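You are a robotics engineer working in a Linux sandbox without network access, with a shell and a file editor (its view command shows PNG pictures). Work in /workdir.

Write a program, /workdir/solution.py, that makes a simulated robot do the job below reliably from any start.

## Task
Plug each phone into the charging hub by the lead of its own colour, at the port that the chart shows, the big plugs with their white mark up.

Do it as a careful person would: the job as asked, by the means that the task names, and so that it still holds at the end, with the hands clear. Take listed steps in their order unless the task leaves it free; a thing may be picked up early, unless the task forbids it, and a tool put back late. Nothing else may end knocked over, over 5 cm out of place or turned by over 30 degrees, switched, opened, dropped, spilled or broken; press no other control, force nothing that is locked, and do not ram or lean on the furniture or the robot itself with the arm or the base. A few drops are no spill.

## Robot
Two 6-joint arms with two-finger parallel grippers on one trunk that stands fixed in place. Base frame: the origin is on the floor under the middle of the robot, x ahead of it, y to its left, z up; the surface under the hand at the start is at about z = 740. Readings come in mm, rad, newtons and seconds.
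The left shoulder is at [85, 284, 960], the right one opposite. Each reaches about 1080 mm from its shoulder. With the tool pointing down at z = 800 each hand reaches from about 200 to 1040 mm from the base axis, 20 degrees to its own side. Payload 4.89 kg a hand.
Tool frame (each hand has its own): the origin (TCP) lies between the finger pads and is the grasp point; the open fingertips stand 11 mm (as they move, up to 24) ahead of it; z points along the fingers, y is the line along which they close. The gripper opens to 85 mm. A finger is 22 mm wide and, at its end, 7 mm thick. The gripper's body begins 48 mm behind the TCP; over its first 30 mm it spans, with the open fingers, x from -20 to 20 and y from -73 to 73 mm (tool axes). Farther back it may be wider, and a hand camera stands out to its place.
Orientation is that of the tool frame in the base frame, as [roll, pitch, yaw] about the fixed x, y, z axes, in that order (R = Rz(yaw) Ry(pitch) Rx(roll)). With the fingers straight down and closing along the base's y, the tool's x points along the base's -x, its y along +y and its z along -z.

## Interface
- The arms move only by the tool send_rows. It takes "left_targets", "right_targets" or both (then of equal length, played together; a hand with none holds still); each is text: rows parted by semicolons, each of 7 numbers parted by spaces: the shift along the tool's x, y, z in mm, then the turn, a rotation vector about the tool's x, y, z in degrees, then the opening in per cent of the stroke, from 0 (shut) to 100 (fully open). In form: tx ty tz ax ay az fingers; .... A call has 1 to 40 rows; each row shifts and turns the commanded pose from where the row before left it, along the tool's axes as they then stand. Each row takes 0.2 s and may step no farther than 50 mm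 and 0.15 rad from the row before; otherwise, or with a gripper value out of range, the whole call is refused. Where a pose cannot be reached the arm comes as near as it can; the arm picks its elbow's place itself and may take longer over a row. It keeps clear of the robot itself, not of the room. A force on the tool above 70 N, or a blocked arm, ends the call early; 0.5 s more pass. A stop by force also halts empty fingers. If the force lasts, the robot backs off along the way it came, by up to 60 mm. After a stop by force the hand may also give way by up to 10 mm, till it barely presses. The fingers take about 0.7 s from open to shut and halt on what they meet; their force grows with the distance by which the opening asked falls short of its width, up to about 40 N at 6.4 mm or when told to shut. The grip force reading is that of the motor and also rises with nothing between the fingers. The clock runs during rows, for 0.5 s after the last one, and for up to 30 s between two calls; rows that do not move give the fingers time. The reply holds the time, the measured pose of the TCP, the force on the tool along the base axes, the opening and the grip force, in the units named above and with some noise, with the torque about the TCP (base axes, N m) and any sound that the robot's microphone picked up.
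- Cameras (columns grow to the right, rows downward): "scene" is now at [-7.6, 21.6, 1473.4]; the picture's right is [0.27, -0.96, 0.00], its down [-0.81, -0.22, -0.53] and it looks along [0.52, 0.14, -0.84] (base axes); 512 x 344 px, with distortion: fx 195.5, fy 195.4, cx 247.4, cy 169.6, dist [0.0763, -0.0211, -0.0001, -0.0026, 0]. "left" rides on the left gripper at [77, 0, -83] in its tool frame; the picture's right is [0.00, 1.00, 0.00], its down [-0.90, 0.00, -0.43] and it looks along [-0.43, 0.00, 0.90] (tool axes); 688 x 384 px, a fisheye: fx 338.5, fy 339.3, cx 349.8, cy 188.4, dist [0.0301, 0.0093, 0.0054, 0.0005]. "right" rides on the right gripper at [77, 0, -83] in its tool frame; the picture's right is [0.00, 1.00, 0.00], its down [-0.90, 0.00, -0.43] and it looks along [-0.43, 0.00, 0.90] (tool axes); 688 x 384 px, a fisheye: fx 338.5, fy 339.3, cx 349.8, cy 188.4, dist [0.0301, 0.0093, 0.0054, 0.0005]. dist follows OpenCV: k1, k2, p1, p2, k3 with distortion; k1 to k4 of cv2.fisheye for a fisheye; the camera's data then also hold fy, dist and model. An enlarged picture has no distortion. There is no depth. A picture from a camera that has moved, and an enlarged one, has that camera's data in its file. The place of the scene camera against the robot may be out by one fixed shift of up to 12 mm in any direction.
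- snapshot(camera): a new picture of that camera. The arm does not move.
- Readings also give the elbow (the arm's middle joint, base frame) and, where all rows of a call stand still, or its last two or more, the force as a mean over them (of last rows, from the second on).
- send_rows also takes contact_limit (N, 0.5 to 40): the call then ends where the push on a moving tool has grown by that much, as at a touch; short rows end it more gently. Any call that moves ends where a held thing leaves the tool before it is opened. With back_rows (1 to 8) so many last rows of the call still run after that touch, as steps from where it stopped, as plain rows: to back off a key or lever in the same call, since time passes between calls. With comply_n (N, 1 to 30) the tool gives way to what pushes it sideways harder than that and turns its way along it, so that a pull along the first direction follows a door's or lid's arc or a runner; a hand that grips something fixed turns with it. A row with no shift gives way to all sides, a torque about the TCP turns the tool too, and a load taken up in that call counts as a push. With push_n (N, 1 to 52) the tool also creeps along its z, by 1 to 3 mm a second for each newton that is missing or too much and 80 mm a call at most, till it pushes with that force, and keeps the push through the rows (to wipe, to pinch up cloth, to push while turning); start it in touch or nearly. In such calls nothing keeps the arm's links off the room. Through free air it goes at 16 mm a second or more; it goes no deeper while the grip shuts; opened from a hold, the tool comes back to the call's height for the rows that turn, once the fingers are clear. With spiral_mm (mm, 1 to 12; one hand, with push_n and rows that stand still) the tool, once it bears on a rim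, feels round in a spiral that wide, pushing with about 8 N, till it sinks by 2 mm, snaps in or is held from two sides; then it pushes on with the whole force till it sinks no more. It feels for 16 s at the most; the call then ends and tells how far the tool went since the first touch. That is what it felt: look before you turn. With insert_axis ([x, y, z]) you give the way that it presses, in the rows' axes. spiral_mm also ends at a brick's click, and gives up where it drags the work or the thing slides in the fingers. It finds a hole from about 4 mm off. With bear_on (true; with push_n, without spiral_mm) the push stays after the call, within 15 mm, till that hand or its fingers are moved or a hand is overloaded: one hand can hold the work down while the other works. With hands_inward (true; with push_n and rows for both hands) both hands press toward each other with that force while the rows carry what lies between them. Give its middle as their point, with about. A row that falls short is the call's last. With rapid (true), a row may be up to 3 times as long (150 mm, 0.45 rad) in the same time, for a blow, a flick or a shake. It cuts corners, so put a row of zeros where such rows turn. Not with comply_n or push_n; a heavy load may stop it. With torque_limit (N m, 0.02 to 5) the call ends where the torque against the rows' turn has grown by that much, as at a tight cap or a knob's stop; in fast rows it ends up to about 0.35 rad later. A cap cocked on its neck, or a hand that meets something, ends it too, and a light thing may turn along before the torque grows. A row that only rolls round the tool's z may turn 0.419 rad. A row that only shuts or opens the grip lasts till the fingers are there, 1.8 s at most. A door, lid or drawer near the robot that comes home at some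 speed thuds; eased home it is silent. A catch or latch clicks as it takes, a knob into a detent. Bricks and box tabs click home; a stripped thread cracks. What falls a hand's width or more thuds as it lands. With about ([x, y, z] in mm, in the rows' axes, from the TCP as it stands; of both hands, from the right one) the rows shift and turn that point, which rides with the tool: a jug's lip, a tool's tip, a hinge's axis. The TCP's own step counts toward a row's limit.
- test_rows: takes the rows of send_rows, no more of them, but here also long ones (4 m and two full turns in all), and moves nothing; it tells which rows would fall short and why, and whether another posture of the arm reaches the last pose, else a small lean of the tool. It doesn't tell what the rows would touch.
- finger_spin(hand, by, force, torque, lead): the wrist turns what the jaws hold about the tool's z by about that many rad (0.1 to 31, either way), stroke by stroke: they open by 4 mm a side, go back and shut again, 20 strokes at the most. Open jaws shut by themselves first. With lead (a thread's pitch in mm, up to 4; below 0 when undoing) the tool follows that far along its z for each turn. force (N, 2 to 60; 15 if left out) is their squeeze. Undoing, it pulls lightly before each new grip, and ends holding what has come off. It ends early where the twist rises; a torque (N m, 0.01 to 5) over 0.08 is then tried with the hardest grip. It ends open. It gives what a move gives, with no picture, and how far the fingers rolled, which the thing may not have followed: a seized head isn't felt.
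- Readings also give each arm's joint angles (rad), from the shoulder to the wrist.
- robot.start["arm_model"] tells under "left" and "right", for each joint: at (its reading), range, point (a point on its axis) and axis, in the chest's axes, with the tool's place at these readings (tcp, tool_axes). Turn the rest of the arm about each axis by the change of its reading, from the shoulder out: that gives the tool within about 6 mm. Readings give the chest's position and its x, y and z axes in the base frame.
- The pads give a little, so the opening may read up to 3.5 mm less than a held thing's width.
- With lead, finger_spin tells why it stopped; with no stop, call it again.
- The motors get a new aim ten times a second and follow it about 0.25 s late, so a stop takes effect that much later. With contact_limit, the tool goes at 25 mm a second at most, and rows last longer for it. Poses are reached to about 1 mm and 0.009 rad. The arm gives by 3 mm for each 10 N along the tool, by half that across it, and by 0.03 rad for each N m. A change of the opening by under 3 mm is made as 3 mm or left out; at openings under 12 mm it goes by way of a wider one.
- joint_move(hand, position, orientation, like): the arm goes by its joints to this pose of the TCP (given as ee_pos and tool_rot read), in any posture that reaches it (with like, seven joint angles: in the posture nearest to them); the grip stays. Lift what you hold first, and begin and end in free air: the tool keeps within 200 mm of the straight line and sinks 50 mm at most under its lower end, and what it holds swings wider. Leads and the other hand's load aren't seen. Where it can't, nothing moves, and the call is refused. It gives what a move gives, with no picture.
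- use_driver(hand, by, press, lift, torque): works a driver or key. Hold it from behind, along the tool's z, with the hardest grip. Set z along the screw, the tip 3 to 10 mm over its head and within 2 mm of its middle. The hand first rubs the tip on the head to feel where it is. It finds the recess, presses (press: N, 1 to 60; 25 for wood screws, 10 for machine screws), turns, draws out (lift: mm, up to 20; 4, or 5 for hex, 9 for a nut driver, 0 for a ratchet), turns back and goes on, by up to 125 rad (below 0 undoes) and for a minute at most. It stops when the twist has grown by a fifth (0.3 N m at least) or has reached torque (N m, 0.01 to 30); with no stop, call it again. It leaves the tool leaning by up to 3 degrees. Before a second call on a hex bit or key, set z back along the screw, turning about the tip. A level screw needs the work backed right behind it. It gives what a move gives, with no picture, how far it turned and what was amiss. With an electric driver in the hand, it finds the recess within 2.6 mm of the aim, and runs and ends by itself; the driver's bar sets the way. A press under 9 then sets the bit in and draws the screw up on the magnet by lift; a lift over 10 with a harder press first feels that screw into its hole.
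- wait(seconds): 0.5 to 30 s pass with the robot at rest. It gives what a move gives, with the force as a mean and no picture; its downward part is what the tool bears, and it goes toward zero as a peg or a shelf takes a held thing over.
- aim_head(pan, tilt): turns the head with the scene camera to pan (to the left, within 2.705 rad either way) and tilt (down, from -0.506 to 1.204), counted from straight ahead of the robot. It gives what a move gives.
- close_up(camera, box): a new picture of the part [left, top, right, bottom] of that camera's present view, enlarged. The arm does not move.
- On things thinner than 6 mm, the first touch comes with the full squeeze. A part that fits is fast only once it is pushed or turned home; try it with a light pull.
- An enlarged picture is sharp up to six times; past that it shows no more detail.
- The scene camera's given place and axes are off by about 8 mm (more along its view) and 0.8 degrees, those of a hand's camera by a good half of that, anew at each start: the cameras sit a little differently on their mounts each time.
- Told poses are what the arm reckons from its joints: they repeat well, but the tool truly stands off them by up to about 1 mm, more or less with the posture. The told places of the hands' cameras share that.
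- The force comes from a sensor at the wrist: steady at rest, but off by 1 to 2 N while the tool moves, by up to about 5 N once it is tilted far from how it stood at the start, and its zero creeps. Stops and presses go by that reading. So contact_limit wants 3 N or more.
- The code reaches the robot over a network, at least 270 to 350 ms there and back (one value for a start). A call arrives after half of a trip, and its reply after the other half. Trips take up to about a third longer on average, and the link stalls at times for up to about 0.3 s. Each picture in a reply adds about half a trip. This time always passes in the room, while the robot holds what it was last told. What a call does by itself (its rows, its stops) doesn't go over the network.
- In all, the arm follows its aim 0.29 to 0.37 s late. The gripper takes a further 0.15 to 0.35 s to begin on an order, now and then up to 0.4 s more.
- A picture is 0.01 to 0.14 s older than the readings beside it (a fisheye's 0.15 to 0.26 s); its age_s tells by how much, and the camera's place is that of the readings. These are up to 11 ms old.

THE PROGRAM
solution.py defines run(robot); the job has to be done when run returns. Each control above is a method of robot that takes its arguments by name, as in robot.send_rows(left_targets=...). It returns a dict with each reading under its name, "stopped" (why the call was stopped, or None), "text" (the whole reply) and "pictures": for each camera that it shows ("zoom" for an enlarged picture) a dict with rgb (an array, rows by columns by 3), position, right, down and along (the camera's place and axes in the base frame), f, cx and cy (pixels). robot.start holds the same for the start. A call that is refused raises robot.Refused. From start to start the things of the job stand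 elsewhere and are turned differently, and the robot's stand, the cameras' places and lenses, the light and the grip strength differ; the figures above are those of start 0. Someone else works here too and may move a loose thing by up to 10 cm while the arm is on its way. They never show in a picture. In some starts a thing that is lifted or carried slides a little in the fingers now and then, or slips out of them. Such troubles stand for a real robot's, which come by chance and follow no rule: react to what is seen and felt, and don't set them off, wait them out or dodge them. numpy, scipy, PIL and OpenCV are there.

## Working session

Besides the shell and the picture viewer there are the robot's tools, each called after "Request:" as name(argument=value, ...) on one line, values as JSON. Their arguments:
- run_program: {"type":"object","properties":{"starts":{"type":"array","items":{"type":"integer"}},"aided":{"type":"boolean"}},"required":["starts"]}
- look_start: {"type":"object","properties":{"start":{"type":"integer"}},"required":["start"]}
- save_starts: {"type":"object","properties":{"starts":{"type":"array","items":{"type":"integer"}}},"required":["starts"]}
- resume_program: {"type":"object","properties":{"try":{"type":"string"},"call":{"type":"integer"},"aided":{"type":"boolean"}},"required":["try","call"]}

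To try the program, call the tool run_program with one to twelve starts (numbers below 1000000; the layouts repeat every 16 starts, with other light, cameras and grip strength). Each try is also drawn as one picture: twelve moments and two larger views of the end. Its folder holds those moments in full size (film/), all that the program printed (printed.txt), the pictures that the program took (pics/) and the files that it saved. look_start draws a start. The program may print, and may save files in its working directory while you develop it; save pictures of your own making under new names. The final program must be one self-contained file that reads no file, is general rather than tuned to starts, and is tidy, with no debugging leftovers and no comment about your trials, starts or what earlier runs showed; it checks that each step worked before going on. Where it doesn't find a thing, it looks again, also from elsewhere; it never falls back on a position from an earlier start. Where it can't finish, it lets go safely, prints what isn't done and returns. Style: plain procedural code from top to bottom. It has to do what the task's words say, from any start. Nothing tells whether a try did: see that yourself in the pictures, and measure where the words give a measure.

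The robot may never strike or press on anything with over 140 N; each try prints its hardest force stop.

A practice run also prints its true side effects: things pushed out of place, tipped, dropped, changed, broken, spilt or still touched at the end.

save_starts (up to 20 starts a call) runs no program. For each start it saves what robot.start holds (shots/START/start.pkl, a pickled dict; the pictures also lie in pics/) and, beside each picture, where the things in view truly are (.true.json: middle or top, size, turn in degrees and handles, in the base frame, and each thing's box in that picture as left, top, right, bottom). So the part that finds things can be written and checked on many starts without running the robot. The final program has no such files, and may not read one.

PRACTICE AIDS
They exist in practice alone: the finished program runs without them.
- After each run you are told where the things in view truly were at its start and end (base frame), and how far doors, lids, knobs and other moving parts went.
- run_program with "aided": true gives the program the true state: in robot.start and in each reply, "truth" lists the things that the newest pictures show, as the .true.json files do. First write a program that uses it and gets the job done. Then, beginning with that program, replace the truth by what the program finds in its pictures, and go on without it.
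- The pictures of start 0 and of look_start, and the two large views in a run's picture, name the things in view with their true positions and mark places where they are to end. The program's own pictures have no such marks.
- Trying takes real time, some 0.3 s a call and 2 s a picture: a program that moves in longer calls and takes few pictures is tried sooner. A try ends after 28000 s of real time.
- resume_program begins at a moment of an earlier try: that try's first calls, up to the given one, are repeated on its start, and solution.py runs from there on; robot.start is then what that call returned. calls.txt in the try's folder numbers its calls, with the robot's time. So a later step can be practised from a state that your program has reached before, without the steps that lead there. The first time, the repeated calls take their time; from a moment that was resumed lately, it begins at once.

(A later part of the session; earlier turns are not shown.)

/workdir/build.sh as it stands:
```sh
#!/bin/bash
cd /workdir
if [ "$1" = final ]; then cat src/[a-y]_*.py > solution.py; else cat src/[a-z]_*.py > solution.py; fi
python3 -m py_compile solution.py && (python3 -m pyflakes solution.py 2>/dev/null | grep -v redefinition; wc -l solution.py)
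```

Request:
run_program(starts=[0,16,32,48,10,26,42,58])

```text
start 0: the program ran to its end; ended at 200 s after 76 calls; force stops 0; side effects: none; picture: runs/032_start0/film.png
truly, at the start (base frame, mm): red lead middle [412.0, 190.0, 744.0]; big red plug middle [515.0, 245.0, 745.0], turned -83.0 degrees; small red plug middle [528.0, 160.0, 745.0], turned -84.0 degrees; yellow lead middle [488.0, -110.0, 742.0]; big yellow plug middle [607.0, -95.0, 744.0], turned -105.0 degrees; small yellow plug middle [583.0, -182.0, 744.0], turned -105.0 degrees; blue lead middle [418.0, 316.0, 742.0]; big blue plug middle [494.0, 409.0, 744.0], turned -61.0 degrees; small blue plug middle [537.0, 330.0, 744.0], turned -61.0 degrees; orange lead middle [467.0, 189.0, 743.0]; big orange plug middle [584.0, 163.0, 744.0], turned -126.0 degrees; small orange plug middle [530.0, 89.0, 744.0], turned -123.0 degrees; purple lead middle [355.0, -21.0, 742.0]; big purple plug middle [442.0, 60.0, 744.0], turned -69.0 degrees; small purple plug middle [474.0, -24.0, 744.0], turned -69.0 degrees
truly, at the end (base frame, mm): red lead middle [559.0, 303.0, 747.0]; big red plug middle [458.0, 435.0, 746.0], turned -161.0 degrees; small red plug middle [534.0, 144.0, 744.0], turned -23.0 degrees; yellow lead middle [488.0, -110.0, 742.0]; big yellow plug middle [607.0, -95.0, 744.0], turned -105.0 degrees; small yellow plug middle [583.0, -182.0, 744.0], turned -105.0 degrees; blue lead middle [418.0, 317.0, 742.0]; big blue plug middle [494.0, 409.0, 744.0], turned -61.0 degrees; small blue plug middle [537.0, 330.0, 744.0], turned -63.0 degrees; orange lead middle [434.0, 33.0, 745.0]; big orange plug middle [595.0, 100.0, 746.0], turned -81.0 degrees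; small orange plug middle [393.0, -137.0, 744.0], turned -180.0 degrees; purple lead middle [355.0, -21.0, 742.0]; big purple plug middle [442.0, 60.0, 744.0], turned -69.0 degrees; small purple plug middle [474.0, -24.0, 744.0], turned -69.0 degrees; boxed phone middle [485.0, -567.0, 748.0], turned 0.0 degrees
Chart: red 2, orange 3, yellow 4, blue 1, purple 5
Stopped: enough
Not plugged in: big red, small red, big orange, small orange, big yellow, small yellow, big blue, small blue, big purple, small purple
time 199.6 seated 0 tries {}

start 16: the program ran to its end; ended at 195 s after 80 calls; force stops 0; side effects: none; picture: runs/032_start16/film.png
truly, at the start (base frame, mm): red lead middle [412.0, 190.0, 744.0]; big red plug middle [515.0, 245.0, 745.0], turned -83.0 degrees; small red plug middle [528.0, 160.0, 745.0], turned -84.0 degrees; yellow lead middle [488.0, -110.0, 742.0]; big yellow plug middle [607.0, -95.0, 744.0], turned -105.0 degrees; small yellow plug middle [583.0, -182.0, 744.0], turned -105.0 degrees; blue lead middle [418.0, 316.0, 742.0]; big blue plug middle [494.0, 409.0, 744.0], turned -61.0 degrees; small blue plug middle [537.0, 330.0, 744.0], turned -61.0 degrees; orange lead middle [467.0, 189.0, 743.0]; big orange plug middle [584.0, 163.0, 744.0], turned -126.0 degrees; small orange plug middle [530.0, 89.0, 744.0], turned -123.0 degrees; purple lead middle [355.0, -21.0, 742.0]; big purple plug middle [442.0, 60.0, 744.0], turned -69.0 degrees; small purple plug middle [474.0, -24.0, 744.0], turned -69.0 degrees
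truly, at the end (base frame, mm): red lead middle [353.0, -88.0, 709.0]; big red plug middle [310.0, -97.0, 559.0], turned 4.0 degrees; small red plug middle [450.0, 21.0, 747.0], turned -17.0 degrees; yellow lead middle [488.0, -110.0, 742.0]; big yellow plug middle [607.0, -95.0, 744.0], turned -105.0 degrees; small yellow plug middle [583.0, -182.0, 744.0], turned -105.0 degrees; blue lead middle [418.0, 316.0, 742.0]; big blue plug middle [494.0, 409.0, 744.0], turned -61.0 degrees; small blue plug middle [537.0, 330.0, 744.0], turned -61.0 degrees; orange lead middle [351.0, -67.0, 740.0]; big orange plug middle [487.0, -56.0, 752.0], turned -97.0 degrees; small orange plug middle [415.0, -108.0, 748.0], turned -75.0 degrees; purple lead middle [356.0, -22.0, 739.0]; big purple plug middle [442.0, 60.0, 745.0], turned -69.0 degrees; small purple plug middle [474.0, -24.0, 745.0], turned -68.0 degrees; boxed phone middle [485.0, -567.0, 748.0], turned 0.0 degrees
Chart: red 2, orange 3, yellow 4, blue 1, purple 5
Stopped: enough
Not plugged in: big red, small red, big orange, small orange, big yellow, small yellow, big blue, small blue, big purple, small purple
time 194.8 seated 0 tries {}

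start 32: the program ran to its end; ended at 194 s after 80 calls; force stops 0; side effects: none; picture: runs/032_start32/film.png
truly, at the start (base frame, mm): red lead middle [412.0, 190.0, 744.0]; big red plug middle [515.0, 245.0, 745.0], turned -83.0 degrees; small red plug middle [528.0, 160.0, 745.0], turned -84.0 degrees; yellow lead middle [488.0, -110.0, 742.0]; big yellow plug middle [607.0, -95.0, 744.0], turned -105.0 degrees; small yellow plug middle [583.0, -182.0, 744.0], turned -105.0 degrees; blue lead middle [418.0, 316.0, 742.0]; big blue plug middle [494.0, 409.0, 744.0], turned -61.0 degrees; small blue plug middle [537.0, 330.0, 744.0], turned -61.0 degrees; orange lead middle [467.0, 189.0, 743.0]; big orange plug middle [584.0, 163.0, 744.0], turned -126.0 degrees; small orange plug middle [530.0, 89.0, 744.0], turned -123.0 degrees; purple lead middle [355.0, -21.0, 742.0]; big purple plug middle [442.0, 60.0, 744.0], turned -69.0 degrees; small purple plug middle [474.0, -24.0, 744.0], turned -69.0 degrees
truly, at the end (base frame, mm): red lead middle [442.0, -57.0, 752.0]; big red plug middle [376.0, -84.0, 746.0], turned -50.0 degrees; small red plug middle [393.0, 42.0, 749.0], turned -174.0 degrees; yellow lead middle [488.0, -110.0, 742.0]; big yellow plug middle [607.0, -95.0, 744.0], turned -105.0 degrees; small yellow plug middle [583.0, -182.0, 744.0], turned -105.0 degrees; blue lead middle [418.0, 316.0, 742.0]; big blue plug middle [494.0, 409.0, 744.0], turned -61.0 degrees; small blue plug middle [537.0, 330.0, 744.0], turned -61.0 degrees; orange lead middle [465.0, 42.0, 757.0]; big orange plug middle [595.0, 88.0, 748.0], turned -98.0 degrees; small orange plug middle [406.0, -100.0, 748.0], turned -56.0 degrees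; purple lead middle [355.0, -22.0, 742.0]; big purple plug middle [442.0, 60.0, 744.0], turned -69.0 degrees; small purple plug middle [474.0, -24.0, 744.0], turned -69.0 degrees; boxed phone middle [485.0, -567.0, 748.0], turned 0.0 degrees
Chart: red 2, orange 3, yellow 4, blue 1, purple 5
Stopped: enough
Not plugged in: big red, small red, big orange, small orange, big yellow, small yellow, big blue, small blue, big purple, small purple
time 193.8 seated 0 tries {}

start 48: the program ran to its end; ended at 207 s after 82 calls; force stops 0; side effects: none; picture: runs/032_start48/film.png
truly, at the start (base frame, mm): red lead middle [412.0, 190.0, 744.0]; big red plug middle [515.0, 245.0, 745.0], turned -83.0 degrees; small red plug middle [528.0, 160.0, 745.0], turned -84.0 degrees; yellow lead middle [488.0, -110.0, 742.0]; big yellow plug middle [607.0, -95.0, 744.0], turned -105.0 degrees; small yellow plug middle [583.0, -182.0, 744.0], turned -105.0 degrees; blue lead middle [418.0, 316.0, 742.0]; big blue plug middle [494.0, 409.0, 744.0], turned -61.0 degrees; small blue plug middle [537.0, 330.0, 744.0], turned -61.0 degrees; orange lead middle [467.0, 189.0, 743.0]; big orange plug middle [584.0, 163.0, 744.0], turned -126.0 degrees; small orange plug middle [530.0, 89.0, 744.0], turned -123.0 degrees; purple lead middle [355.0, -21.0, 742.0]; big purple plug middle [442.0, 60.0, 744.0], turned -69.0 degrees; small purple plug middle [474.0, -24.0, 744.0], turned -69.0 degrees
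truly, at the end (base frame, mm): red lead middle [398.0, -82.0, 737.0]; big red plug middle [331.0, -64.0, 622.0], turned 15.0 degrees; small red plug middle [476.0, 21.0, 746.0], turned -9.0 degrees; yellow lead middle [488.0, -110.0, 742.0]; big yellow plug middle [607.0, -95.0, 744.0], turned -105.0 degrees; small yellow plug middle [583.0, -182.0, 744.0], turned -105.0 degrees; blue lead middle [418.0, 316.0, 742.0]; big blue plug middle [494.0, 409.0, 744.0], turned -61.0 degrees; small blue plug middle [537.0, 330.0, 744.0], turned -61.0 degrees; orange lead middle [432.0, -19.0, 751.0]; big orange plug middle [594.0, 73.0, 748.0], turned -65.0 degrees; small orange plug middle [429.0, -151.0, 749.0], turned -130.0 degrees; purple lead middle [354.0, -19.0, 742.0]; big purple plug middle [444.0, 47.0, 744.0], turned -76.0 degrees; small purple plug middle [477.0, -23.0, 744.0], turned -69.0 degrees; boxed phone middle [485.0, -567.0, 748.0], turned 0.0 degrees
Chart: red 2, orange 3, yellow 4, blue 1, purple 5
Stopped: enough
Not plugged in: big red, small red, big orange, small orange, big yellow, small yellow, big blue, small blue, big purple, small purple
time 206.4 seated 0 tries {}

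start 10: the program ran to its end; ended at 178 s after 76 calls; force stops 0; side effects: none; picture: runs/032_start10/film.png
truly, at the start (base frame, mm): red lead middle [298.0, 113.0, 744.0]; big red plug middle [420.0, 100.0, 745.0], turned -119.0 degrees; small red plug middle [365.0, 12.0, 745.0], turned -121.0 degrees; yellow lead middle [260.0, -218.0, 742.0]; big yellow plug middle [380.0, -213.0, 744.0], turned -110.0 degrees; small yellow plug middle [349.0, -298.0, 744.0], turned -110.0 degrees; blue lead middle [351.0, 182.0, 743.0]; big blue plug middle [411.0, 285.0, 744.0], turned -52.0 degrees; small blue plug middle [466.0, 214.0, 744.0], turned -52.0 degrees; orange lead middle [353.0, 6.0, 742.0]; big orange plug middle [465.0, 47.0, 744.0], turned -92.0 degrees; small orange plug middle [462.0, -43.0, 744.0], turned -92.0 degrees; purple lead middle [282.0, -113.0, 742.0]; big purple plug middle [391.0, -63.0, 744.0], turned -87.0 degrees; small purple plug middle [395.0, -153.0, 744.0], turned -87.0 degrees
truly, at the end (base frame, mm): red lead middle [383.0, -48.0, 748.0]; big red plug middle [492.0, 78.0, 748.0], turned -56.0 degrees; small red plug middle [430.0, -214.0, 745.0], turned -153.0 degrees; yellow lead middle [260.0, -218.0, 742.0]; big yellow plug middle [380.0, -213.0, 744.0], turned -110.0 degrees; small yellow plug middle [349.0, -298.0, 744.0], turned -110.0 degrees; blue lead middle [393.0, 110.0, 745.0]; big blue plug middle [416.0, 256.0, 744.0], turned -18.0 degrees; small blue plug middle [491.0, 142.0, 744.0], turned -30.0 degrees; orange lead middle [354.0, 12.0, 742.0]; big orange plug middle [465.0, 48.0, 744.0], turned -100.0 degrees; small orange plug middle [462.0, -43.0, 744.0], turned -92.0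 degrees; purple lead middle [282.0, -113.0, 742.0]; big purple plug middle [391.0, -63.0, 744.0], turned -87.0 degrees; small purple plug middle [395.0, -153.0, 744.0], turned -87.0 degrees; boxed phone middle [385.0, -617.0, 748.0], turned 0.0 degrees
Chart: red 2, orange 3, yellow 4, blue 1, purple 5
Stopped: enough
Not plugged in: big red, small red, big orange, small orange, big yellow, small yellow, big blue, small blue, big purple, small purple
time 178.2 seated 0 tries {}

start 26: the program ran to its end; ended at 184 s after 78 calls; force stops 0; side effects: none; picture: runs/032_start26/film.png
truly, at the start (base frame, mm): red lead middle [298.0, 113.0, 744.0]; big red plug middle [420.0, 100.0, 745.0], turned -119.0 degrees; small red plug middle [365.0, 12.0, 745.0], turned -121.0 degrees; yellow lead middle [260.0, -218.0, 742.0]; big yellow plug middle [380.0, -213.0, 744.0], turned -110.0 degrees; small yellow plug middle [349.0, -298.0, 744.0], turned -110.0 degrees; blue lead middle [351.0, 182.0, 743.0]; big blue plug middle [411.0, 285.0, 744.0], turned -52.0 degrees; small blue plug middle [466.0, 214.0, 744.0], turned -52.0 degrees; orange lead middle [353.0, 6.0, 742.0]; big orange plug middle [465.0, 47.0, 744.0], turned -92.0 degrees; small orange plug middle [462.0, -43.0, 744.0], turned -92.0 degrees; purple lead middle [282.0, -113.0, 742.0]; big purple plug middle [391.0, -63.0, 744.0], turned -87.0 degrees; small purple plug middle [395.0, -153.0, 744.0], turned -87.0 degrees
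truly, at the end (base frame, mm): red lead middle [361.0, 32.0, 750.0]; big red plug middle [491.0, 84.0, 749.0], turned -88.0 degrees; small red plug middle [423.0, -94.0, 746.0], turned -126.0 degrees; yellow lead middle [260.0, -218.0, 742.0]; big yellow plug middle [380.0, -213.0, 744.0], turned -110.0 degrees; small yellow plug middle [349.0, -298.0, 744.0], turned -110.0 degrees; blue lead middle [417.0, -45.0, 748.0]; big blue plug middle [391.0, 76.0, 745.0], turned -4.0 degrees; small blue plug middle [471.0, 53.0, 753.0], turned -6.0 degrees; orange lead middle [353.0, 6.0, 742.0]; big orange plug middle [465.0, 47.0, 744.0], turned -93.0 degrees; small orange plug middle [462.0, -43.0, 744.0], turned -92.0 degrees; purple lead middle [282.0, -113.0, 742.0]; big purple plug middle [391.0, -63.0, 744.0], turned -87.0 degrees; small purple plug middle [395.0, -153.0, 744.0], turned -87.0 degrees; boxed phone middle [385.0, -617.0, 748.0], turned 0.0 degrees
Chart: red 2, orange 3, yellow 4, blue 1, purple 5
Stopped: enough
Not plugged in: big red, small red, big orange, small orange, big yellow, small yellow, big blue, small blue, big purple, small purple
time 183.5 seated 0 tries {}

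start 42: the program ran to its end; ended at 181 s after 78 calls; force stops 0; side effects: none; picture: runs/032_start42/film.png
truly, at the start (base frame, mm): red lead middle [298.0, 113.0, 744.0]; big red plug middle [420.0, 100.0, 745.0], turned -119.0 degrees; small red plug middle [365.0, 12.0, 745.0], turned -121.0 degrees; yellow lead middle [260.0, -218.0, 742.0]; big yellow plug middle [380.0, -213.0, 744.0], turned -110.0 degrees; small yellow plug middle [349.0, -298.0, 744.0], turned -110.0 degrees; blue lead middle [351.0, 182.0, 743.0]; big blue plug middle [411.0, 285.0, 744.0], turned -52.0 degrees; small blue plug middle [466.0, 214.0, 744.0], turned -52.0 degrees; orange lead middle [353.0, 6.0, 742.0]; big orange plug middle [465.0, 47.0, 744.0], turned -92.0 degrees; small orange plug middle [462.0, -43.0, 744.0], turned -92.0 degrees; purple lead middle [282.0, -113.0, 742.0]; big purple plug middle [391.0, -63.0, 744.0], turned -87.0 degrees; small purple plug middle [395.0, -153.0, 744.0], turned -87.0 degrees
truly, at the end (base frame, mm): red lead middle [387.0, -36.0, 748.0]; big red plug middle [501.0, 82.0, 747.0], turned -66.0 degrees; small red plug middle [436.0, -201.0, 745.0], turned -154.0 degrees; yellow lead middle [260.0, -218.0, 742.0]; big yellow plug middle [380.0, -213.0, 744.0], turned -110.0 degrees; small yellow plug middle [349.0, -298.0, 744.0], turned -110.0 degrees; blue lead middle [365.0, 165.0, 742.0]; big blue plug middle [413.0, 278.0, 744.0], turned -43.0 degrees; small blue plug middle [468.0, 211.0, 744.0], turned -40.0 degrees; orange lead middle [353.0, 6.0, 742.0]; big orange plug middle [465.0, 47.0, 744.0], turned -92.0 degrees; small orange plug middle [462.0, -43.0, 744.0], turned -92.0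 degrees; purple lead middle [282.0, -113.0, 742.0]; big purple plug middle [391.0, -63.0, 744.0], turned -87.0 degrees; small purple plug middle [395.0, -153.0, 744.0], turned -87.0 degrees; boxed phone middle [385.0, -617.0, 748.0], turned 0.0 degrees
Chart: red 2, orange 3, yellow 4, blue 1, purple 5
Stopped: enough
Not plugged in: big red, small red, big orange, small orange, big yellow, small yellow, big blue, small blue, big purple, small purple
time 181.0 seated 0 tries {}

start 58: the program ran to its end; ended at 193 s after 77 calls; force stops 0; side effects: none; picture: runs/032_start58/film.png
truly, at the start (base frame, mm): red lead middle [298.0, 113.0, 744.0]; big red plug middle [420.0, 100.0, 745.0], turned -119.0 degrees; small red plug middle [365.0, 12.0, 745.0], turned -121.0 degrees; yellow lead middle [260.0, -218.0, 742.0]; big yellow plug middle [380.0, -213.0, 744.0], turned -110.0 degrees; small yellow plug middle [349.0, -298.0, 744.0], turned -110.0 degrees; blue lead middle [351.0, 182.0, 743.0]; big blue plug middle [411.0, 285.0, 744.0], turned -52.0 degrees; small blue plug middle [466.0, 214.0, 744.0], turned -52.0 degrees; orange lead middle [353.0, 6.0, 742.0]; big orange plug middle [465.0, 47.0, 744.0], turned -92.0 degrees; small orange plug middle [462.0, -43.0, 744.0], turned -92.0 degrees; purple lead middle [282.0, -113.0, 742.0]; big purple plug middle [391.0, -63.0, 744.0], turned -87.0 degrees; small purple plug middle [395.0, -153.0, 744.0], turned -87.0 degrees
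truly, at the end (base frame, mm): red lead middle [381.0, -46.0, 748.0]; big red plug middle [495.0, 85.0, 747.0], turned -57.0 degrees; small red plug middle [436.0, -204.0, 745.0], turned -129.0 degrees; yellow lead middle [260.0, -218.0, 742.0]; big yellow plug middle [380.0, -213.0, 744.0], turned -110.0 degrees; small yellow plug middle [349.0, -298.0, 744.0], turned -110.0 degrees; blue lead middle [393.0, 49.0, 745.0]; big blue plug middle [384.0, 163.0, 745.0], turned -16.0 degrees; small blue plug middle [455.0, 149.0, 745.0], turned -12.0 degrees; orange lead middle [352.0, 3.0, 742.0]; big orange plug middle [465.0, 47.0, 744.0], turned -92.0 degrees; small orange plug middle [460.0, -45.0, 744.0], turned -83.0 degrees; purple lead middle [282.0, -113.0, 742.0]; big purple plug middle [391.0, -63.0, 744.0], turned -88.0 degrees; small purple plug middle [395.0, -153.0, 744.0], turned -88.0 degrees; boxed phone middle [385.0, -617.0, 748.0], turned 0.0 degrees
Chart: red 2, orange 3, yellow 4, blue 1, purple 5
Stopped: enough
Not plugged in: big red, small red, big orange, small orange, big yellow, small yellow, big blue, small blue, big purple, small purple
time 192.4 seated 0 tries {}
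```

```bash
cd /workdir && ./build.sh && wc -l src/*.py solution.py && ls runs | tail -30
```

```text
1570 solution.py
   149 src/a_head.py
   216 src/b_see.py
   203 src/c_plug.py
   153 src/d_move.py
   110 src/e_setup.py
   252 src/f_find.py
   279 src/g_work.py
   104 src/h_plan.py
   104 src/z_dev.py
  1570 solution.py
  3140 total
018_start30
022_start30
022_start34
022_start35
022_start39
022_start41
022_start43
022_start44
022_start54
022_start68
022_start80
022_start85
022_start90
023_start68
024_start90
025_start68
026_start90
027_start68
028_start90
029_start80
030_start43
031_start43
032_start0
032_start10
032_start16
032_start26
032_start32
032_start42
032_start48
032_start58
```

```bash
cd /workdir && cat src/a_head.py src/d_move.py
```

```text
"""Plug each phone into the charging hub by the lead of its own colour.

The chart is read with the head camera. Each hand camera is calibrated on the
numbers on the hub. Then the leads are done one at a time. A lead is lifted by
its big plug till it hangs free of the others, and is laid out again on top of
them on the way to the hub. Each plug is measured in the fingers, pushed home
and then looked at.

Lengths are in mm and angles in degrees. A pose is a pair (point, axes), with
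the axes as columns. A plug's x axis runs toward its tongue and its z axis
through the white mark. The row frame has its origin on the mat under the
hub's middle socket, x into the sockets and y to the left.
"""
from collections import Counter
from itertools import combinations, permutations, product

import cv2
import numpy as np
from scipy.ndimage import binary_fill_holes, binary_opening, label as label_parts, map_coordinates
from scipy.optimize import least_squares, linear_sum_assignment
from scipy.spatial.distance import cdist
from scipy.spatial.transform import Rotation

HANDS = ("left", "right")
SIDE = {"left": 1, "right": -1}
UP = np.array([0.0, 0.0, 1.0])
FINGERS_DOWN = np.diag([-1.0, 1.0, -1.0])
TIP_AHEAD = 23.8          # fingertips ahead of the TCP, nearly shut
FINGER_WIDTH = 22.0
FINGER_THICKNESS = 7.0
STROKE = 85.0
REACH_MIDDLE = np.array([60.0, 420.0, 700.0])  # of the left hand's reach with the fingers down
REACH = (300.0, 885.0)    # least and most
WRIST_RANGE = 125.0
TRUNK_CLEARANCE = 257.0
OUT_OF_REACH = "out of reach"
PARKING = np.array([420.0, 520.0, 1060.0])
TRAVEL_HEIGHT = 85.0      # of the fingertips over the mat
CARRY_HEIGHT = 60.0
HANG_HEIGHT = 465.0       # of the TCP over the mat
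LIFT_FORCE = 7.0
TURN_OVER_LEAN = 50.0     # of the hand as it lets go of a plug that is to roll over
GRIP_BACK = {"big": 2.0, "small": 2.5}  # the pads' middle behind the plug's

ON_EDGE = 33.0            # roll from which a plug is taken by its faces
FLUSH_GAP = 0.3           # between a plug's body and the socket's face, from which it is pushed again
SEATED_GAP = 1.5          # at most, for a plug that goes no farther
MOST_TRIES = 16           # at one lead
MOST_CLUTTER = 20.0       # mm2 of other cords under the fingers

# Where a plug is aimed in turn, to the left of and above the socket's middle.
AIMS = ((0, 0.4), (0, 1.4), (0, -0.9), (1.3, 0.4), (-1.3, 0.4))
SURVEY_SHIFTS = ((0, 0, 0), (-40, 120, 20), (-40, -120, 20), (40, 0, -40))

# Yaw and pitch of the tool, and the camera's distance from the hub's numbers.
CALIBRATION_VIEWS = ((0, 5, 260), (30, 20, 220), (25, 42, 200), (0, 45, 190), (-30, 25, 220), (-25, 0, 230),
                     (0, 25, 200), (15, 5, 240), (-20, 42, 220), (0, 15, 280))

# Hue from, hue to, least saturation.
COLOURS = {"red": (-25, 15, 0.45), "orange": (15, 38, 0.58), "yellow": (38, 70, 0.45),
           "blue": (195, 245, 0.42), "purple": (250, 310, 0.30)}
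LABEL = {name: i + 1 for i, name in enumerate(COLOURS)}
HIGHLIGHT = 0.88          # the cameras squeeze what is brighter than this
MAT_TINT = np.array([0.70, 1.0, 0.81])
MAT_HEIGHT = 740.0

HUB_HEIGHT = 56.4
PORT_PITCH = 36.0
DIGITS_BEHIND = 17.5      # numbers on the hub's top, behind its face
DIGITS_SPAN = 143.6       # from the middle of the first number to that of the last
SOCKET_HEIGHT = 32.0
PHONE_TOP = 37.8
PHONE_HALF = (71.0, 35.0)

# Half sizes of the body, length of the tongue, half sizes of the tongue and of the socket's rim.
PLUGS = {"big": {"half": np.array([13.0, 8.5, 4.55]), "tongue": 9.0, "blade": (6.0, 2.2), "rim": (7.0, 3.15)},
         "small": {"half": np.array([12.0, 6.5, 4.05]), "tongue": 6.6, "blade": (4.15, 1.3), "rim": (5.15, 2.25)}}
MATE = {"big": "small", "small": "big"}
CURL = {"big": 1, "small": -1}  # a slack cord with the mark up bends to the right on its way to the big plug
EDGE_RADIUS = 2.1
SLEEVE = (9.0, 3.43, 2.6)  # length and radii of the sleeve behind the body
CORD_RADIUS = 2.0
CORD_LENGTH = 370.0
HANGING_LENGTH = 402.0    # from a held plug down to the tip of its mate
PAY_OUT = 140.0           # laid straight, before the hand turns toward its goal
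HANGING_BEHIND = 70.0     # the hanging cord behind the held plug
MARK_HALF = (6.05, 3.03)
OUTLINE_STEP = 0.5

# How a lead is laid into a loop that has the mark up, by the part that is held. First the headings that the
# way may have; then, seen along the way, x, y and heading of the held part, of the big plug and of the loop's far side.
LOOPS = {"big": ((75, 90, 105, 120, 135), (80, -185, -115), (80, -185, -115), (-62, -27, 0), (150, -90, 0)),
         "small": ((-75, -90, -105, -120), (10, 165, 150), (-62, 27, 165), (60, 0, 0), (130, 80, 0)),
         "cord to big": ((75, 90, 105), (330, 0, -90), (170, -50, 180), (170, 55, 0), (300, -50, 0)),
         "cord to small": ((-75, -90, -105), (330, 0, 90), (170, -50, 180), (170, 55, 0), (300, -50, 0))}


# ---------------------------------------------------------------- geometry

def axes_of(yaw=0.0, pitch=0.0, roll=0.0):
    """Axes whose x is turned left by yaw and raised by pitch."""
    return Rotation.from_euler("ZYX", [yaw, -pitch, roll], degrees=True).as_matrix()


def angles_of(axes):
    yaw, pitch, roll = Rotation.from_matrix(axes).as_euler("ZYX", degrees=True)
    return yaw, -pitch, roll


def wrapped(angle):
    return (angle + 180.0) % 360.0 - 180.0


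def unit(vector):
    return vector / np.linalg.norm(vector)


def chained(outer, inner):
    return outer[0] + outer[1] @ inner[0], outer[1] @ inner[1]


def inverse(pose):
    return -pose[1].T @ pose[0], pose[1].T


def level(pose):
    return pose[0], axes_of(angles_of(pose[1])[0])


def from_frame(pose, points):
    return pose[0] + np.asarray(points, float) @ pose[1].T


def to_frame(pose, points):
    return (np.asarray(points, float) - pose[0]) @ pose[1]


def nudged(pose, change):
    """The pose shifted and turned (rotation vector, degrees) along its own axes."""
    turn = Rotation.from_rotvec(change[3:6], degrees=True).as_matrix()
    return chained(pose, (np.asarray(change[:3], float), turn))


def grid_of(half_x, half_y, step):
    """Plane coordinates of a picture that has x upward and y to the left."""
    x = -np.arange(-round(half_x / step), round(half_x / step) + 1) * step
    y = -np.arange(-round(half_y / step), round(half_y / step) + 1) * step
    return np.stack(np.broadcast_arrays(x[:, None], y[None, :], 0.0), axis=-1)


# ---------------------------------------------------------------- moving and looking

class Stuck(Exception):
    """The job cannot go on."""


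def tool_pose(readings, hand):
    return np.array(readings[hand + "_ee_pos"], float), Rotation.from_euler("xyz", readings[hand + "_tool_rot"]).as_matrix()


def between(start, end, share):
    turn = Rotation.from_matrix(start[1].T @ end[1]).as_rotvec(degrees=True)
    return nudged(start, share * np.r_[to_frame(start, end[0]), turn])


def tool_at(hold, depth):
    """The tool's pose with the fingertips this far below a point of a lead."""
    return chained(hold, (UP * (TIP_AHEAD - depth), FINGERS_DOWN))


def rows_text(path, opening):
    rows = [[*to_frame(a, b[0]), *Rotation.from_matrix(a[1].T @ b[1]).as_rotvec(degrees=True), opening]
            for a, b in zip(path, path[1:])]
    return ";".join(" ".join(f"{number:.4f}" for number in row) for row in rows)


def keep_reply(job, reply):
    job["readings"] = reply
    for line in reply["text"].splitlines():
        if line.startswith("heard:"):
            job["heard"] |= {sound for sound in ("snap", "pop") if sound in line}


def move(job, hand, goals, opening=None, step=40.0, rest=2, **limits):
    """Take the TCP through the goals on straight lines. Gives the reason if it was stopped."""
    if opening is not None:
        job["opening"][hand] = 100 * opening / STROKE
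    path = [job["aim"][hand]]
    for goal in goals:
        start = path[-1]
        turn = Rotation.from_matrix(start[1].T @ goal[1]).magnitude()
        count = int(max(np.linalg.norm(goal[0] - start[0]) / step, turn / 0.12)) + 1
        path += [between(start, goal, (i + 1) / count) for i in range(count)]
    path += [path[-1]] * rest
    for first in range(0, len(path) - 1, 40):
        part = path[first:first + 41]
        keep_reply(job, job["robot"].send_rows(**{hand + "_targets": rows_text(part, job["opening"][hand])}, **limits))
        reached = tool_pose(job["readings"], hand)
        if job["readings"]["stopped"]:
            line = [between(a, b, share) for a, b in zip(part, part[1:]) for share in np.linspace(0, 1, 41)]
            job["aim"][hand] = min(line, key=lambda pose: np.linalg.norm(pose[0] - reached[0]) + 30 * np.linalg.norm(pose[1] - reached[1]))
            return job["readings"]["stopped"]
        if np.linalg.norm(reached[0] - part[-1][0]) > 12 and np.linalg.norm(job["readings"][hand + "_ft_force"]) < 8:
            job["aim"][hand] = reached
            return OUT_OF_REACH
        job["aim"][hand] = part[-1]
    if np.linalg.norm(job["readings"][hand + "_ft_force"]) < 4:
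        job["aim"][hand] = between(path[-1], reached, 0.3)
    return None


def glide(job, hand, point, yaw):
    """Take the hand to a point and heading so smoothly that what hangs from it hardly swings."""
    start = job["aim"][hand]
    start_yaw = angles_of(start[1] @ FINGERS_DOWN)[0]
    count = int(max(np.linalg.norm(point - start[0]) / 15, abs(yaw - start_yaw) / 4, 18))
    shares = (1 - np.cos(np.linspace(0, np.pi, count + 1)[1:])) / 2
    move(job, hand, [(start[0] + share * (point - start[0]), axes_of(start_yaw + share * (yaw - start_yaw)) @ FINGERS_DOWN)
                     for share in shares])


def raised(pose, height):
    return np.array([*pose[0][:2], max(pose[0][2], height)]), pose[1]


def travel(job, hand, goal, opening=None):
    """Take the empty hand to a pose, well above everything on the table."""
    if job["working"] not in (None, hand):
        park(job, job["working"])
    job["working"] = hand
    height = job["row"][0][2] + TRAVEL_HEIGHT + TIP_AHEAD
    start = job["aim"][hand]
    if start[0][2] < height - 5 and np.linalg.norm((goal[0] - start[0])[:2]) > 10:
        move(job, hand, [raised(start, height)], rest=0)
    stop = move(job, hand, [raised(goal, height), goal], opening)
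    miss = np.linalg.norm(tool_pose(job["readings"], hand)[0] - goal[0])
    if stop or miss > 8:
        job["aim"][hand] = tool_pose(job["readings"], hand)
    return not stop and miss <= 8


def park(job, hand):
    travel(job, hand, (PARKING * [1, SIDE[hand], 1], FINGERS_DOWN), STROKE)
    job["working"] = None


def strain(hand, point):
    """How near the arm comes to the ends of its reach with the hand at a point; above 1 is out of reach."""
    radius = np.linalg.norm(point - REACH_MIDDLE * [1, SIDE[hand], 1])
    clearance = TRUNK_CLEARANCE + 0.5 * max(-SIDE[hand] * point[1] - 170, 0)
    return max(REACH[0] / radius, radius / REACH[1], clearance / max(point[0], 1))


def in_reach(*points):
    return any(all(strain(hand, point) < 1 for point in points) for hand in HANDS)


def can_reach(job, hand, goals):
    """Whether the tool can come down from above and go through these poses."""
    path = [job["aim"][hand], (goals[0][0] + 150 * UP, FINGERS_DOWN), *goals]
    return "fall short" not in job["robot"].test_rows(**{hand + "_targets": rows_text(path, 100)})["text"]


def best_hand(job, part, poses):
    """The hand that is best placed to hold a part in these poses and has missed it least; None if neither can."""
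    hands = sorted(HANDS, key=lambda hand: (job["faults"][hand, part], max(strain(hand, pose[0]) for pose in poses)))
    return next((hand for hand in hands if can_reach(job, hand, [tool_at(level(pose), 0) for pose in poses])), None)


def put_camera(job, hand, point, yaw=0.0, pitch=0.0):
    """Bring the hand's camera to a point, with the fingers open and leaning forward by pitch."""
    axes = job["row"][1] @ axes_of(yaw, pitch) @ FINGERS_DOWN
    return travel(job, hand, (point - axes @ job["camera"][hand][0], axes), STROKE)


def enlarge(job, camera, box):
    reply = job["robot"].close_up(camera=camera, box=[int(edge) for edge in box])
    return view_of(reply["pictures"]["zoom"], job["mount"][camera])


def look(job, hand, point, half):
    """An enlarged view from the hand's camera of what lies within half of a point."""
    lens = job["robot"].start["pictures"][hand]
    ray = to_frame(nudged(chained(tool_pose(job["readings"], hand), job["camera"][hand]), job["mount"][hand]), point)
    angle = np.arccos(unit(ray)[2])
    middle = lens["f"] * angle * (1 + lens["dist"][0] * angle ** 2) * unit(ray[:2]) + [lens["cx"], lens["cy"]]
    size = np.array(lens["rgb"].shape[1::-1])
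    reach = min(lens["f"] * np.arctan(half / np.linalg.norm(ray)), size.min() / 2)
    middle = np.clip(middle, reach, size - reach)
    return enlarge(job, hand, [*(middle - reach), *(middle + reach)])


def new_job(robot):
    start = robot.start
    return {"robot": robot, "readings": start, "heard": set(), "working": None,
            "row": (np.array([600.0, 0.0, MAT_HEIGHT]), np.eye(3)),
            "aim": {hand: tool_pose(start, hand) for hand in HANDS},
            "opening": dict.fromkeys(HANDS, 100.0),
            "camera": {hand: chained(inverse(tool_pose(start, hand)), camera_pose(start["pictures"][hand])) for hand in HANDS},
            "mount": {camera: np.zeros(6) for camera in ("scene", *HANDS)},
            "sockets": {}, "measured": {}, "seated": {}, "unchecked": set(), "loose": {}, "pushed": set(),
            "tries": Counter(), "faults": Counter(), "rolls": Counter(), "refused": [], "missed": [], "searches": 0}
```

```bash
cd /workdir && cat src/g_work.py
```

```text
# ---------------------------------------------------------------- gripping and plugging in

def rise(job, hand):
    move(job, hand, [nudged(job["aim"][hand], [0, 0, -24, 0, 0, 0])], step=8, rest=0)
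    move(job, hand, [raised(job["aim"][hand], job["row"][0][2] + TRAVEL_HEIGHT + TIP_AHEAD)], step=20, rest=0)


def let_go(job, hand):
    """Take the load off the arm, open the fingers a little and rise."""
    move(job, hand, [tool_pose(job["readings"], hand)], step=4, rest=1)
    move(job, hand, [], max(job["readings"][hand + "_width"] + 7, 14), rest=5)
    rise(job, hand)


def grip(job, hand, part, pose, hold):
    """Take the lead as the hold says. Gives the pose of the part in the tool frame, or None."""
    place = hold["pose"]
    if not can_reach(job, hand, [tool_at(place, hold["depth"])]) or not travel(job, hand, tool_at(place, -34), hold["opening"]):
        return None
    view = look(job, hand, pose[0] if hold["width"] else place[0], 34)
    if hold["width"]:
        seen = measure_held(view, *part, tool_pose(job["readings"], hand), hold["opening"], pose)
        if seen is None or np.linalg.norm(seen[0] - pose[0]) > 4:
            return None
        place, pose = (place[0] + seen[0] - pose[0], place[1]), (seen[0], pose[1])
    elif (flattened(view, view["labels"], place, grid_of(8, 5, 0.5))[0] == LABEL[part[0]]).mean() < 0.15:
        job["refused"].append(place[0])
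        return None
    if not move(job, hand, [tool_at(place, hold["depth"] - 13)], step=12, rest=0, contact_limit=4):
        move(job, hand, [tool_at(place, hold["depth"])], step=2.5, rest=0, contact_limit=3.5)
    move(job, hand, [nudged(job["aim"][hand], [0, 0, -0.6, 0, 0, 0])], rest=1)
    depth = TIP_AHEAD - to_frame(place, tool_pose(job["readings"], hand)[0])[2]
    if depth < (1.0 if hold["ready"] else -1.5):
        job["refused"].append(place[0])
        rise(job, hand)
        return None
    move(job, hand, [], 0, rest=7)
    width = job["readings"][hand + "_width"]
    if not (abs(width - hold["width"]) < 1.6 if hold["width"] else 0.8 < width < 8):
        job["refused"].append(place[0])
        let_go(job, hand)
        return None
    job["width"] = width
    held = chained(inverse(tool_pose(job["readings"], hand)), pose)
    if not hold["width"]:
        return held
    return held[0] * [1, 0, 1], FINGERS_DOWN @ axes_of(0, angles_of(pose[1])[1] - angles_of(place[1])[1], hold["turn"])


def still_held(job, hand):
    return abs(job["readings"][hand + "_width"] - job["width"]) < min(2, 0.6 * job["width"])


def hang(job, hand):
    """Lift the held lead till it hangs free of the others. Tells whether it does."""
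    start = job["aim"][hand]
    axes = level((start[0], start[1] @ FINGERS_DOWN))[1] @ FINGERS_DOWN
    for x, aside in ((-130, 0), (-210, 0), (-130, 90), (-130, -90)):
        wish = np.clip(to_frame(job["row"], start[0])[1] + aside, -360, 280)
        tops = [from_frame(job["row"], [x, wish + SIDE[hand] * nearer, HANG_HEIGHT]) for nearer in range(0, 400, 20)]
        top = min(tops, key=lambda point: max(strain(hand, point), 1))
        here = job["aim"][hand]
        stop = move(job, hand, [raised(here, start[0][2] + 50), (top, axes)], step=20, contact_limit=LIFT_FORCE)
        if not stop or not still_held(job, hand):
            return still_held(job, hand)
        move(job, hand, [raised((job["aim"][hand][0] - 50 * UP, job["aim"][hand][1]), start[0][2] + 50)], step=10)
    return False


def pay_out(job, hand, way, turn, length, behind):
    """Set the hanging plug on the mat and tip it over by moving along the way. Tells whether the lead is still held.

    The hand is turned off the way by the turn. The plug hangs this length below it and this far behind it.
    """
    yaw = np.clip(wrapped(angles_of(way[1])[0] + turn), -WRIST_RANGE, WRIST_RANGE)
    way = way[0] + behind * (axes_of(yaw) - way[1])[:, 0], way[1]
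    glide(job, hand, from_frame(way, [-10, 0, HANG_HEIGHT - 4]), yaw)
    goals = [(from_frame(way, [along, 0, length - along]), axes_of(yaw) @ FINGERS_DOWN) for along in (-10, PAY_OUT)]
    return still_held(job, hand) and not move(job, hand, goals, step=12, rest=0) and still_held(job, hand)


def carry(job, hand, goal):
    """Carry what is held over the leads till the tool is at the goal. Gives the reason if it was stopped."""
    height = job["row"][0][2] + CARRY_HEIGHT + TIP_AHEAD
    return move(job, hand, [raised(job["aim"][hand], height), raised(goal, height), goal], step=20, contact_limit=8)


def lay_down(job, hand, held, place):
    """Lay the held part on a place, or as near to it as the hand gets, and let go."""
    axes = place[1] @ axes_of(-angles_of(FINGERS_DOWN @ held[1])[0]) @ FINGERS_DOWN
    easy = from_frame(job["row"], [-130, 60 * SIDE[hand], 4])
    for share in (0, 0.3, 0.6, 1):
        goal = place[0] + share * (easy - place[0]) - axes @ held[0], axes
        stop = carry(job, hand, (goal[0] + 12 * UP, axes))
        if stop != OUT_OF_REACH:
            break
    if stop:
        here = job["aim"][hand]
        goal = np.array([*here[0][:2], goal[0][2]]), here[1]
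    move(job, hand, [goal], step=4, rest=0, contact_limit=3.5)
    move(job, hand, [(job["aim"][hand][0] + UP, job["aim"][hand][1])], rest=1)
    let_go(job, hand)


def held_pose(job, hand, plug, held):
    """The held plug's pose in the tool frame as the camera shows it now; None if it cannot be plugged in so."""
    tool = tool_pose(job["readings"], hand)
    expected = chained(tool, held)
    view = look(job, hand, from_frame(expected, [-3, 0, 0]), 30)
    pose = measure_held(view, *plug, tool, job["readings"][hand + "_width"], expected)
    if pose is None or plug[1] == "big" and not mark_shows(view, pose):
        return None
    point, axes = chained(inverse(tool), pose)
    pitch = angles_of(FINGERS_DOWN @ axes)[1]
    if PLUGS[plug[1]]["half"][0] - point[0] < FINGER_WIDTH / 2 + 1 or abs(pitch) > 15:
        return None
    return point, FINGERS_DOWN @ axes_of(pitch=pitch)


def tool_for(plug, held, socket, depth, aside=(0, 0)):
    """The tool's pose with the held plug's tip this deep in the socket."""
    tip = PLUGS[plug[1]]["half"][0] + PLUGS[plug[1]]["tongue"]
    return chained(nudged(socket, [depth - tip, *aside, 0, 0, 0]), inverse(held))


def line_up(job, hand, plug, held, socket, aside):
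    """Bring the held plug's tip just before its socket. Gives the aim that makes up for the arm's error."""
    before = tool_for(plug, held, socket, -3, aside)
    move(job, hand, [before], step=6)
    aside = aside + 0.7 * ((before[0] - tool_pose(job["readings"], hand)[0]) @ socket[1])[1:]
    move(job, hand, [tool_for(plug, held, socket, -2, aside)], rest=0)
    return aside


def push_home(job, hand, plug, held, socket, aside=(0, 0)):
    """Push the held plug into its socket, gently at first. Tells whether it went home."""
    tongue = PLUGS[plug[1]]["tongue"]
    job["heard"].discard("snap")
    job["pushed"].add(plug)
    for force, least in ((14, 0.8), (26, 2.5), (38, tongue - 1)):
        move(job, hand, [tool_for(plug, held, socket, tongue + 3 + 0.35 * force, aside)], step=1.2, rest=1, contact_limit=force)
        depth = (tool_pose(job["readings"], hand)[0] - tool_for(plug, held, socket, 0)[0]) @ socket[1][:, 0]
        if "snap" in job["heard"] and socket[1][:, 0] @ job["readings"][hand + "_ft_force"] < 1:
            return True
        if depth < least:
            move(job, hand, [tool_for(plug, held, socket, -14, aside)], step=3)
            return False
    return True


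def plug_in(job, hand, plug, held, socket):
    """Carry the held plug to its socket and push it home. Tells whether it went home."""
    if carry(job, hand, tool_for(plug, held, socket, -14)):
        return False
    for aside in AIMS:
        held = still_held(job, hand) and held_pose(job, hand, plug, held)
        if not held:
            return False
        if push_home(job, hand, plug, held, socket, line_up(job, hand, plug, held, socket, np.array(aside))):
            return True
    return False


def press_home(job, hand, plug, pose):
    """Take a plug that stands a little out of its socket, straighten it and push it in."""
    hold = choose_hold(job, plug, pose, look(job, hand, from_frame(pose, [-45, 0, 0]), 115))
    held = hold and hold["ready"] and grip(job, hand, plug, pose, hold)
    if held:
        size = PLUGS[plug[1]]
        mouth = from_frame(chained(tool_pose(job["readings"], hand), held), [size["half"][0], 0, 0]), job["sockets"][plug][1]
        move(job, hand, [tool_for(plug, held, mouth, size["tongue"] + depth) for depth in (0, 14)], step=1.2, contact_limit=32)
        let_go(job, hand)


def is_seated(job, hand, plug):
    """Whether a plug is seen to sit in its socket. One that stands a little out is pushed home."""
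    seen = see_in_socket(job, hand, plug)
    for _ in range(2):
        if seen and seen[1] > FLUSH_GAP:
            press_home(job, hand, plug, seen[0])
            seen = see_in_socket(job, hand, plug)
    return bool(seen) and seen[1] < SEATED_GAP


def find_part(job, hand, part, near):
    """Look closely at a plug or a stretch of cord. Gives its pose and a wide view of it, or None."""
    colour, kind = part
    if kind not in PLUGS:
        job["missed"].append(near[0])
        put_camera(job, hand, from_frame(near, [-45, 0, 200]), pitch=-14)
        return near, look(job, hand, from_frame(near, [-45, 0, 0]), 115)
    found = inspect(job, hand, colour, near)
    if found and found[0] != kind:
        job["loose"][part] = job["loose"].get(mate_of(part), job["sockets"][part])
        job["loose"][mate_of(part)] = found[1]
        job["faults"][part] -= 0.7
        return None
    return found and found[1:]


def take(job, hand, part, near, undo):
    """Look closely at a part of a lead, grip it and draw it free. Gives the hold and the part's pose in the tool frame, or None."""
    colour, kind = part
    found = find_part(job, hand, part, near)
    if not found:
        return None
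    pose, view = found
    short = short_of_home(socket_of(job, hand, part), kind, pose) if kind in PLUGS else None
    if short is not None and short < SEATED_GAP and not undo:
        job["seated"][part] = hand
        return None
    if kind == "big":
        job["rolls"][colour] = angles_of(pose[1])[2]
    hold = choose_hold(job, part, pose, view)
    if hold is None or kind == "big" and abs(job["rolls"][colour]) > (135 if mate_of(part) in job["seated"] else ON_EDGE):
        job["faults"][part] += 1
        return None
    job["unchecked"] = set(job["seated"])
    held = grip(job, hand, part, pose if kind in PLUGS else hold["pose"], hold)
    if held is None:
        job["faults"][hand, part] += 1
        return None
    distance, force = (hold["back_out"], LIFT_FORCE) if short is None else (26, 40)
    move(job, hand, [nudged(job["aim"][hand], [distance, 0, 0, 0, 0, 0])], step=4, rest=0, contact_limit=force)
    return hold, held


def lay_out(job, hand, part, hold, to_socket):
    """Lift the held lead free of the others and land its far end, with the white mark up.

    Gives the way that it was laid and, unless the held end goes to its socket, a place for that end; or None.
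    """
    colour, kind = part
    way, end = (way_to_socket(job, hand, colour), None) if to_socket else way_to_rest(job, hand, part)
    turn, length, behind = -hold["turn"], HANGING_LENGTH - max(hold["back"] - 25, 0), HANGING_BEHIND
    if kind not in PLUGS:
        turn, length, behind = angles_of(way[1].T @ end[1])[0], 330, 0
    elif kind == "small" and abs(wrapped(job["rolls"][colour] + hold["turn"])) > 100:
        turn, end = turn + 180, nudged(end, [0, 0, 37, TURN_OVER_LEAN, 0, 0])
    if not hang(job, hand):
        return None
    job["rolls"][colour] = 0
    for name in LOOPS:
        job["faults"][colour, name] = 0
    return (way, end) if pay_out(job, hand, way, turn, length, behind) else None


def handle(job, part, near):
    """Take a lead by a plug or by its cord, and bring it a step nearer to being plugged in. Gives the hand that did it.

    What cannot be plugged in as it is held is laid on a clear place. A seated plug is pulled out to begin its lead anew.
    """
    undo = job["seated"].pop(part, None)
    kinds = loose_kinds(job, part[0])
    hand = part[1] == kinds[0] and (undo or best_hand(job, part, [near, job["sockets"][part]]))
    socket = measure_socket(job, hand, part) if hand else None
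    hand = hand or undo or best_hand(job, part, [near]) or min(HANDS, key=lambda hand: strain(hand, near[0]))
    hold, held = take(job, hand, part, near, undo) or (None, None)
    if hold is None:
        if undo:
            job["seated"][part] = undo
        return hand
    to_socket, place = socket is not None and hold["ready"], None
    if len(kinds) == 1:
        root = cord_root(job["sockets"][mate_of(part)])
    elif laid := lay_out(job, hand, part, hold, to_socket):
        root, place = laid
    else:
        to_socket, place = False, level(nudged(near, [-80 * bool(undo), 0, 0, 0, 0, 0]))
    if to_socket and plug_in(job, hand, part, held, socket):
        let_go(job, hand)
        if is_seated(job, hand, part):
            job["seated"][part] = hand
    elif still_held(job, hand):
        lay_down(job, hand, held, place or free_place(job, hand, part, root) or level(near))
    else:
        let_go(job, hand)
    return hand
```

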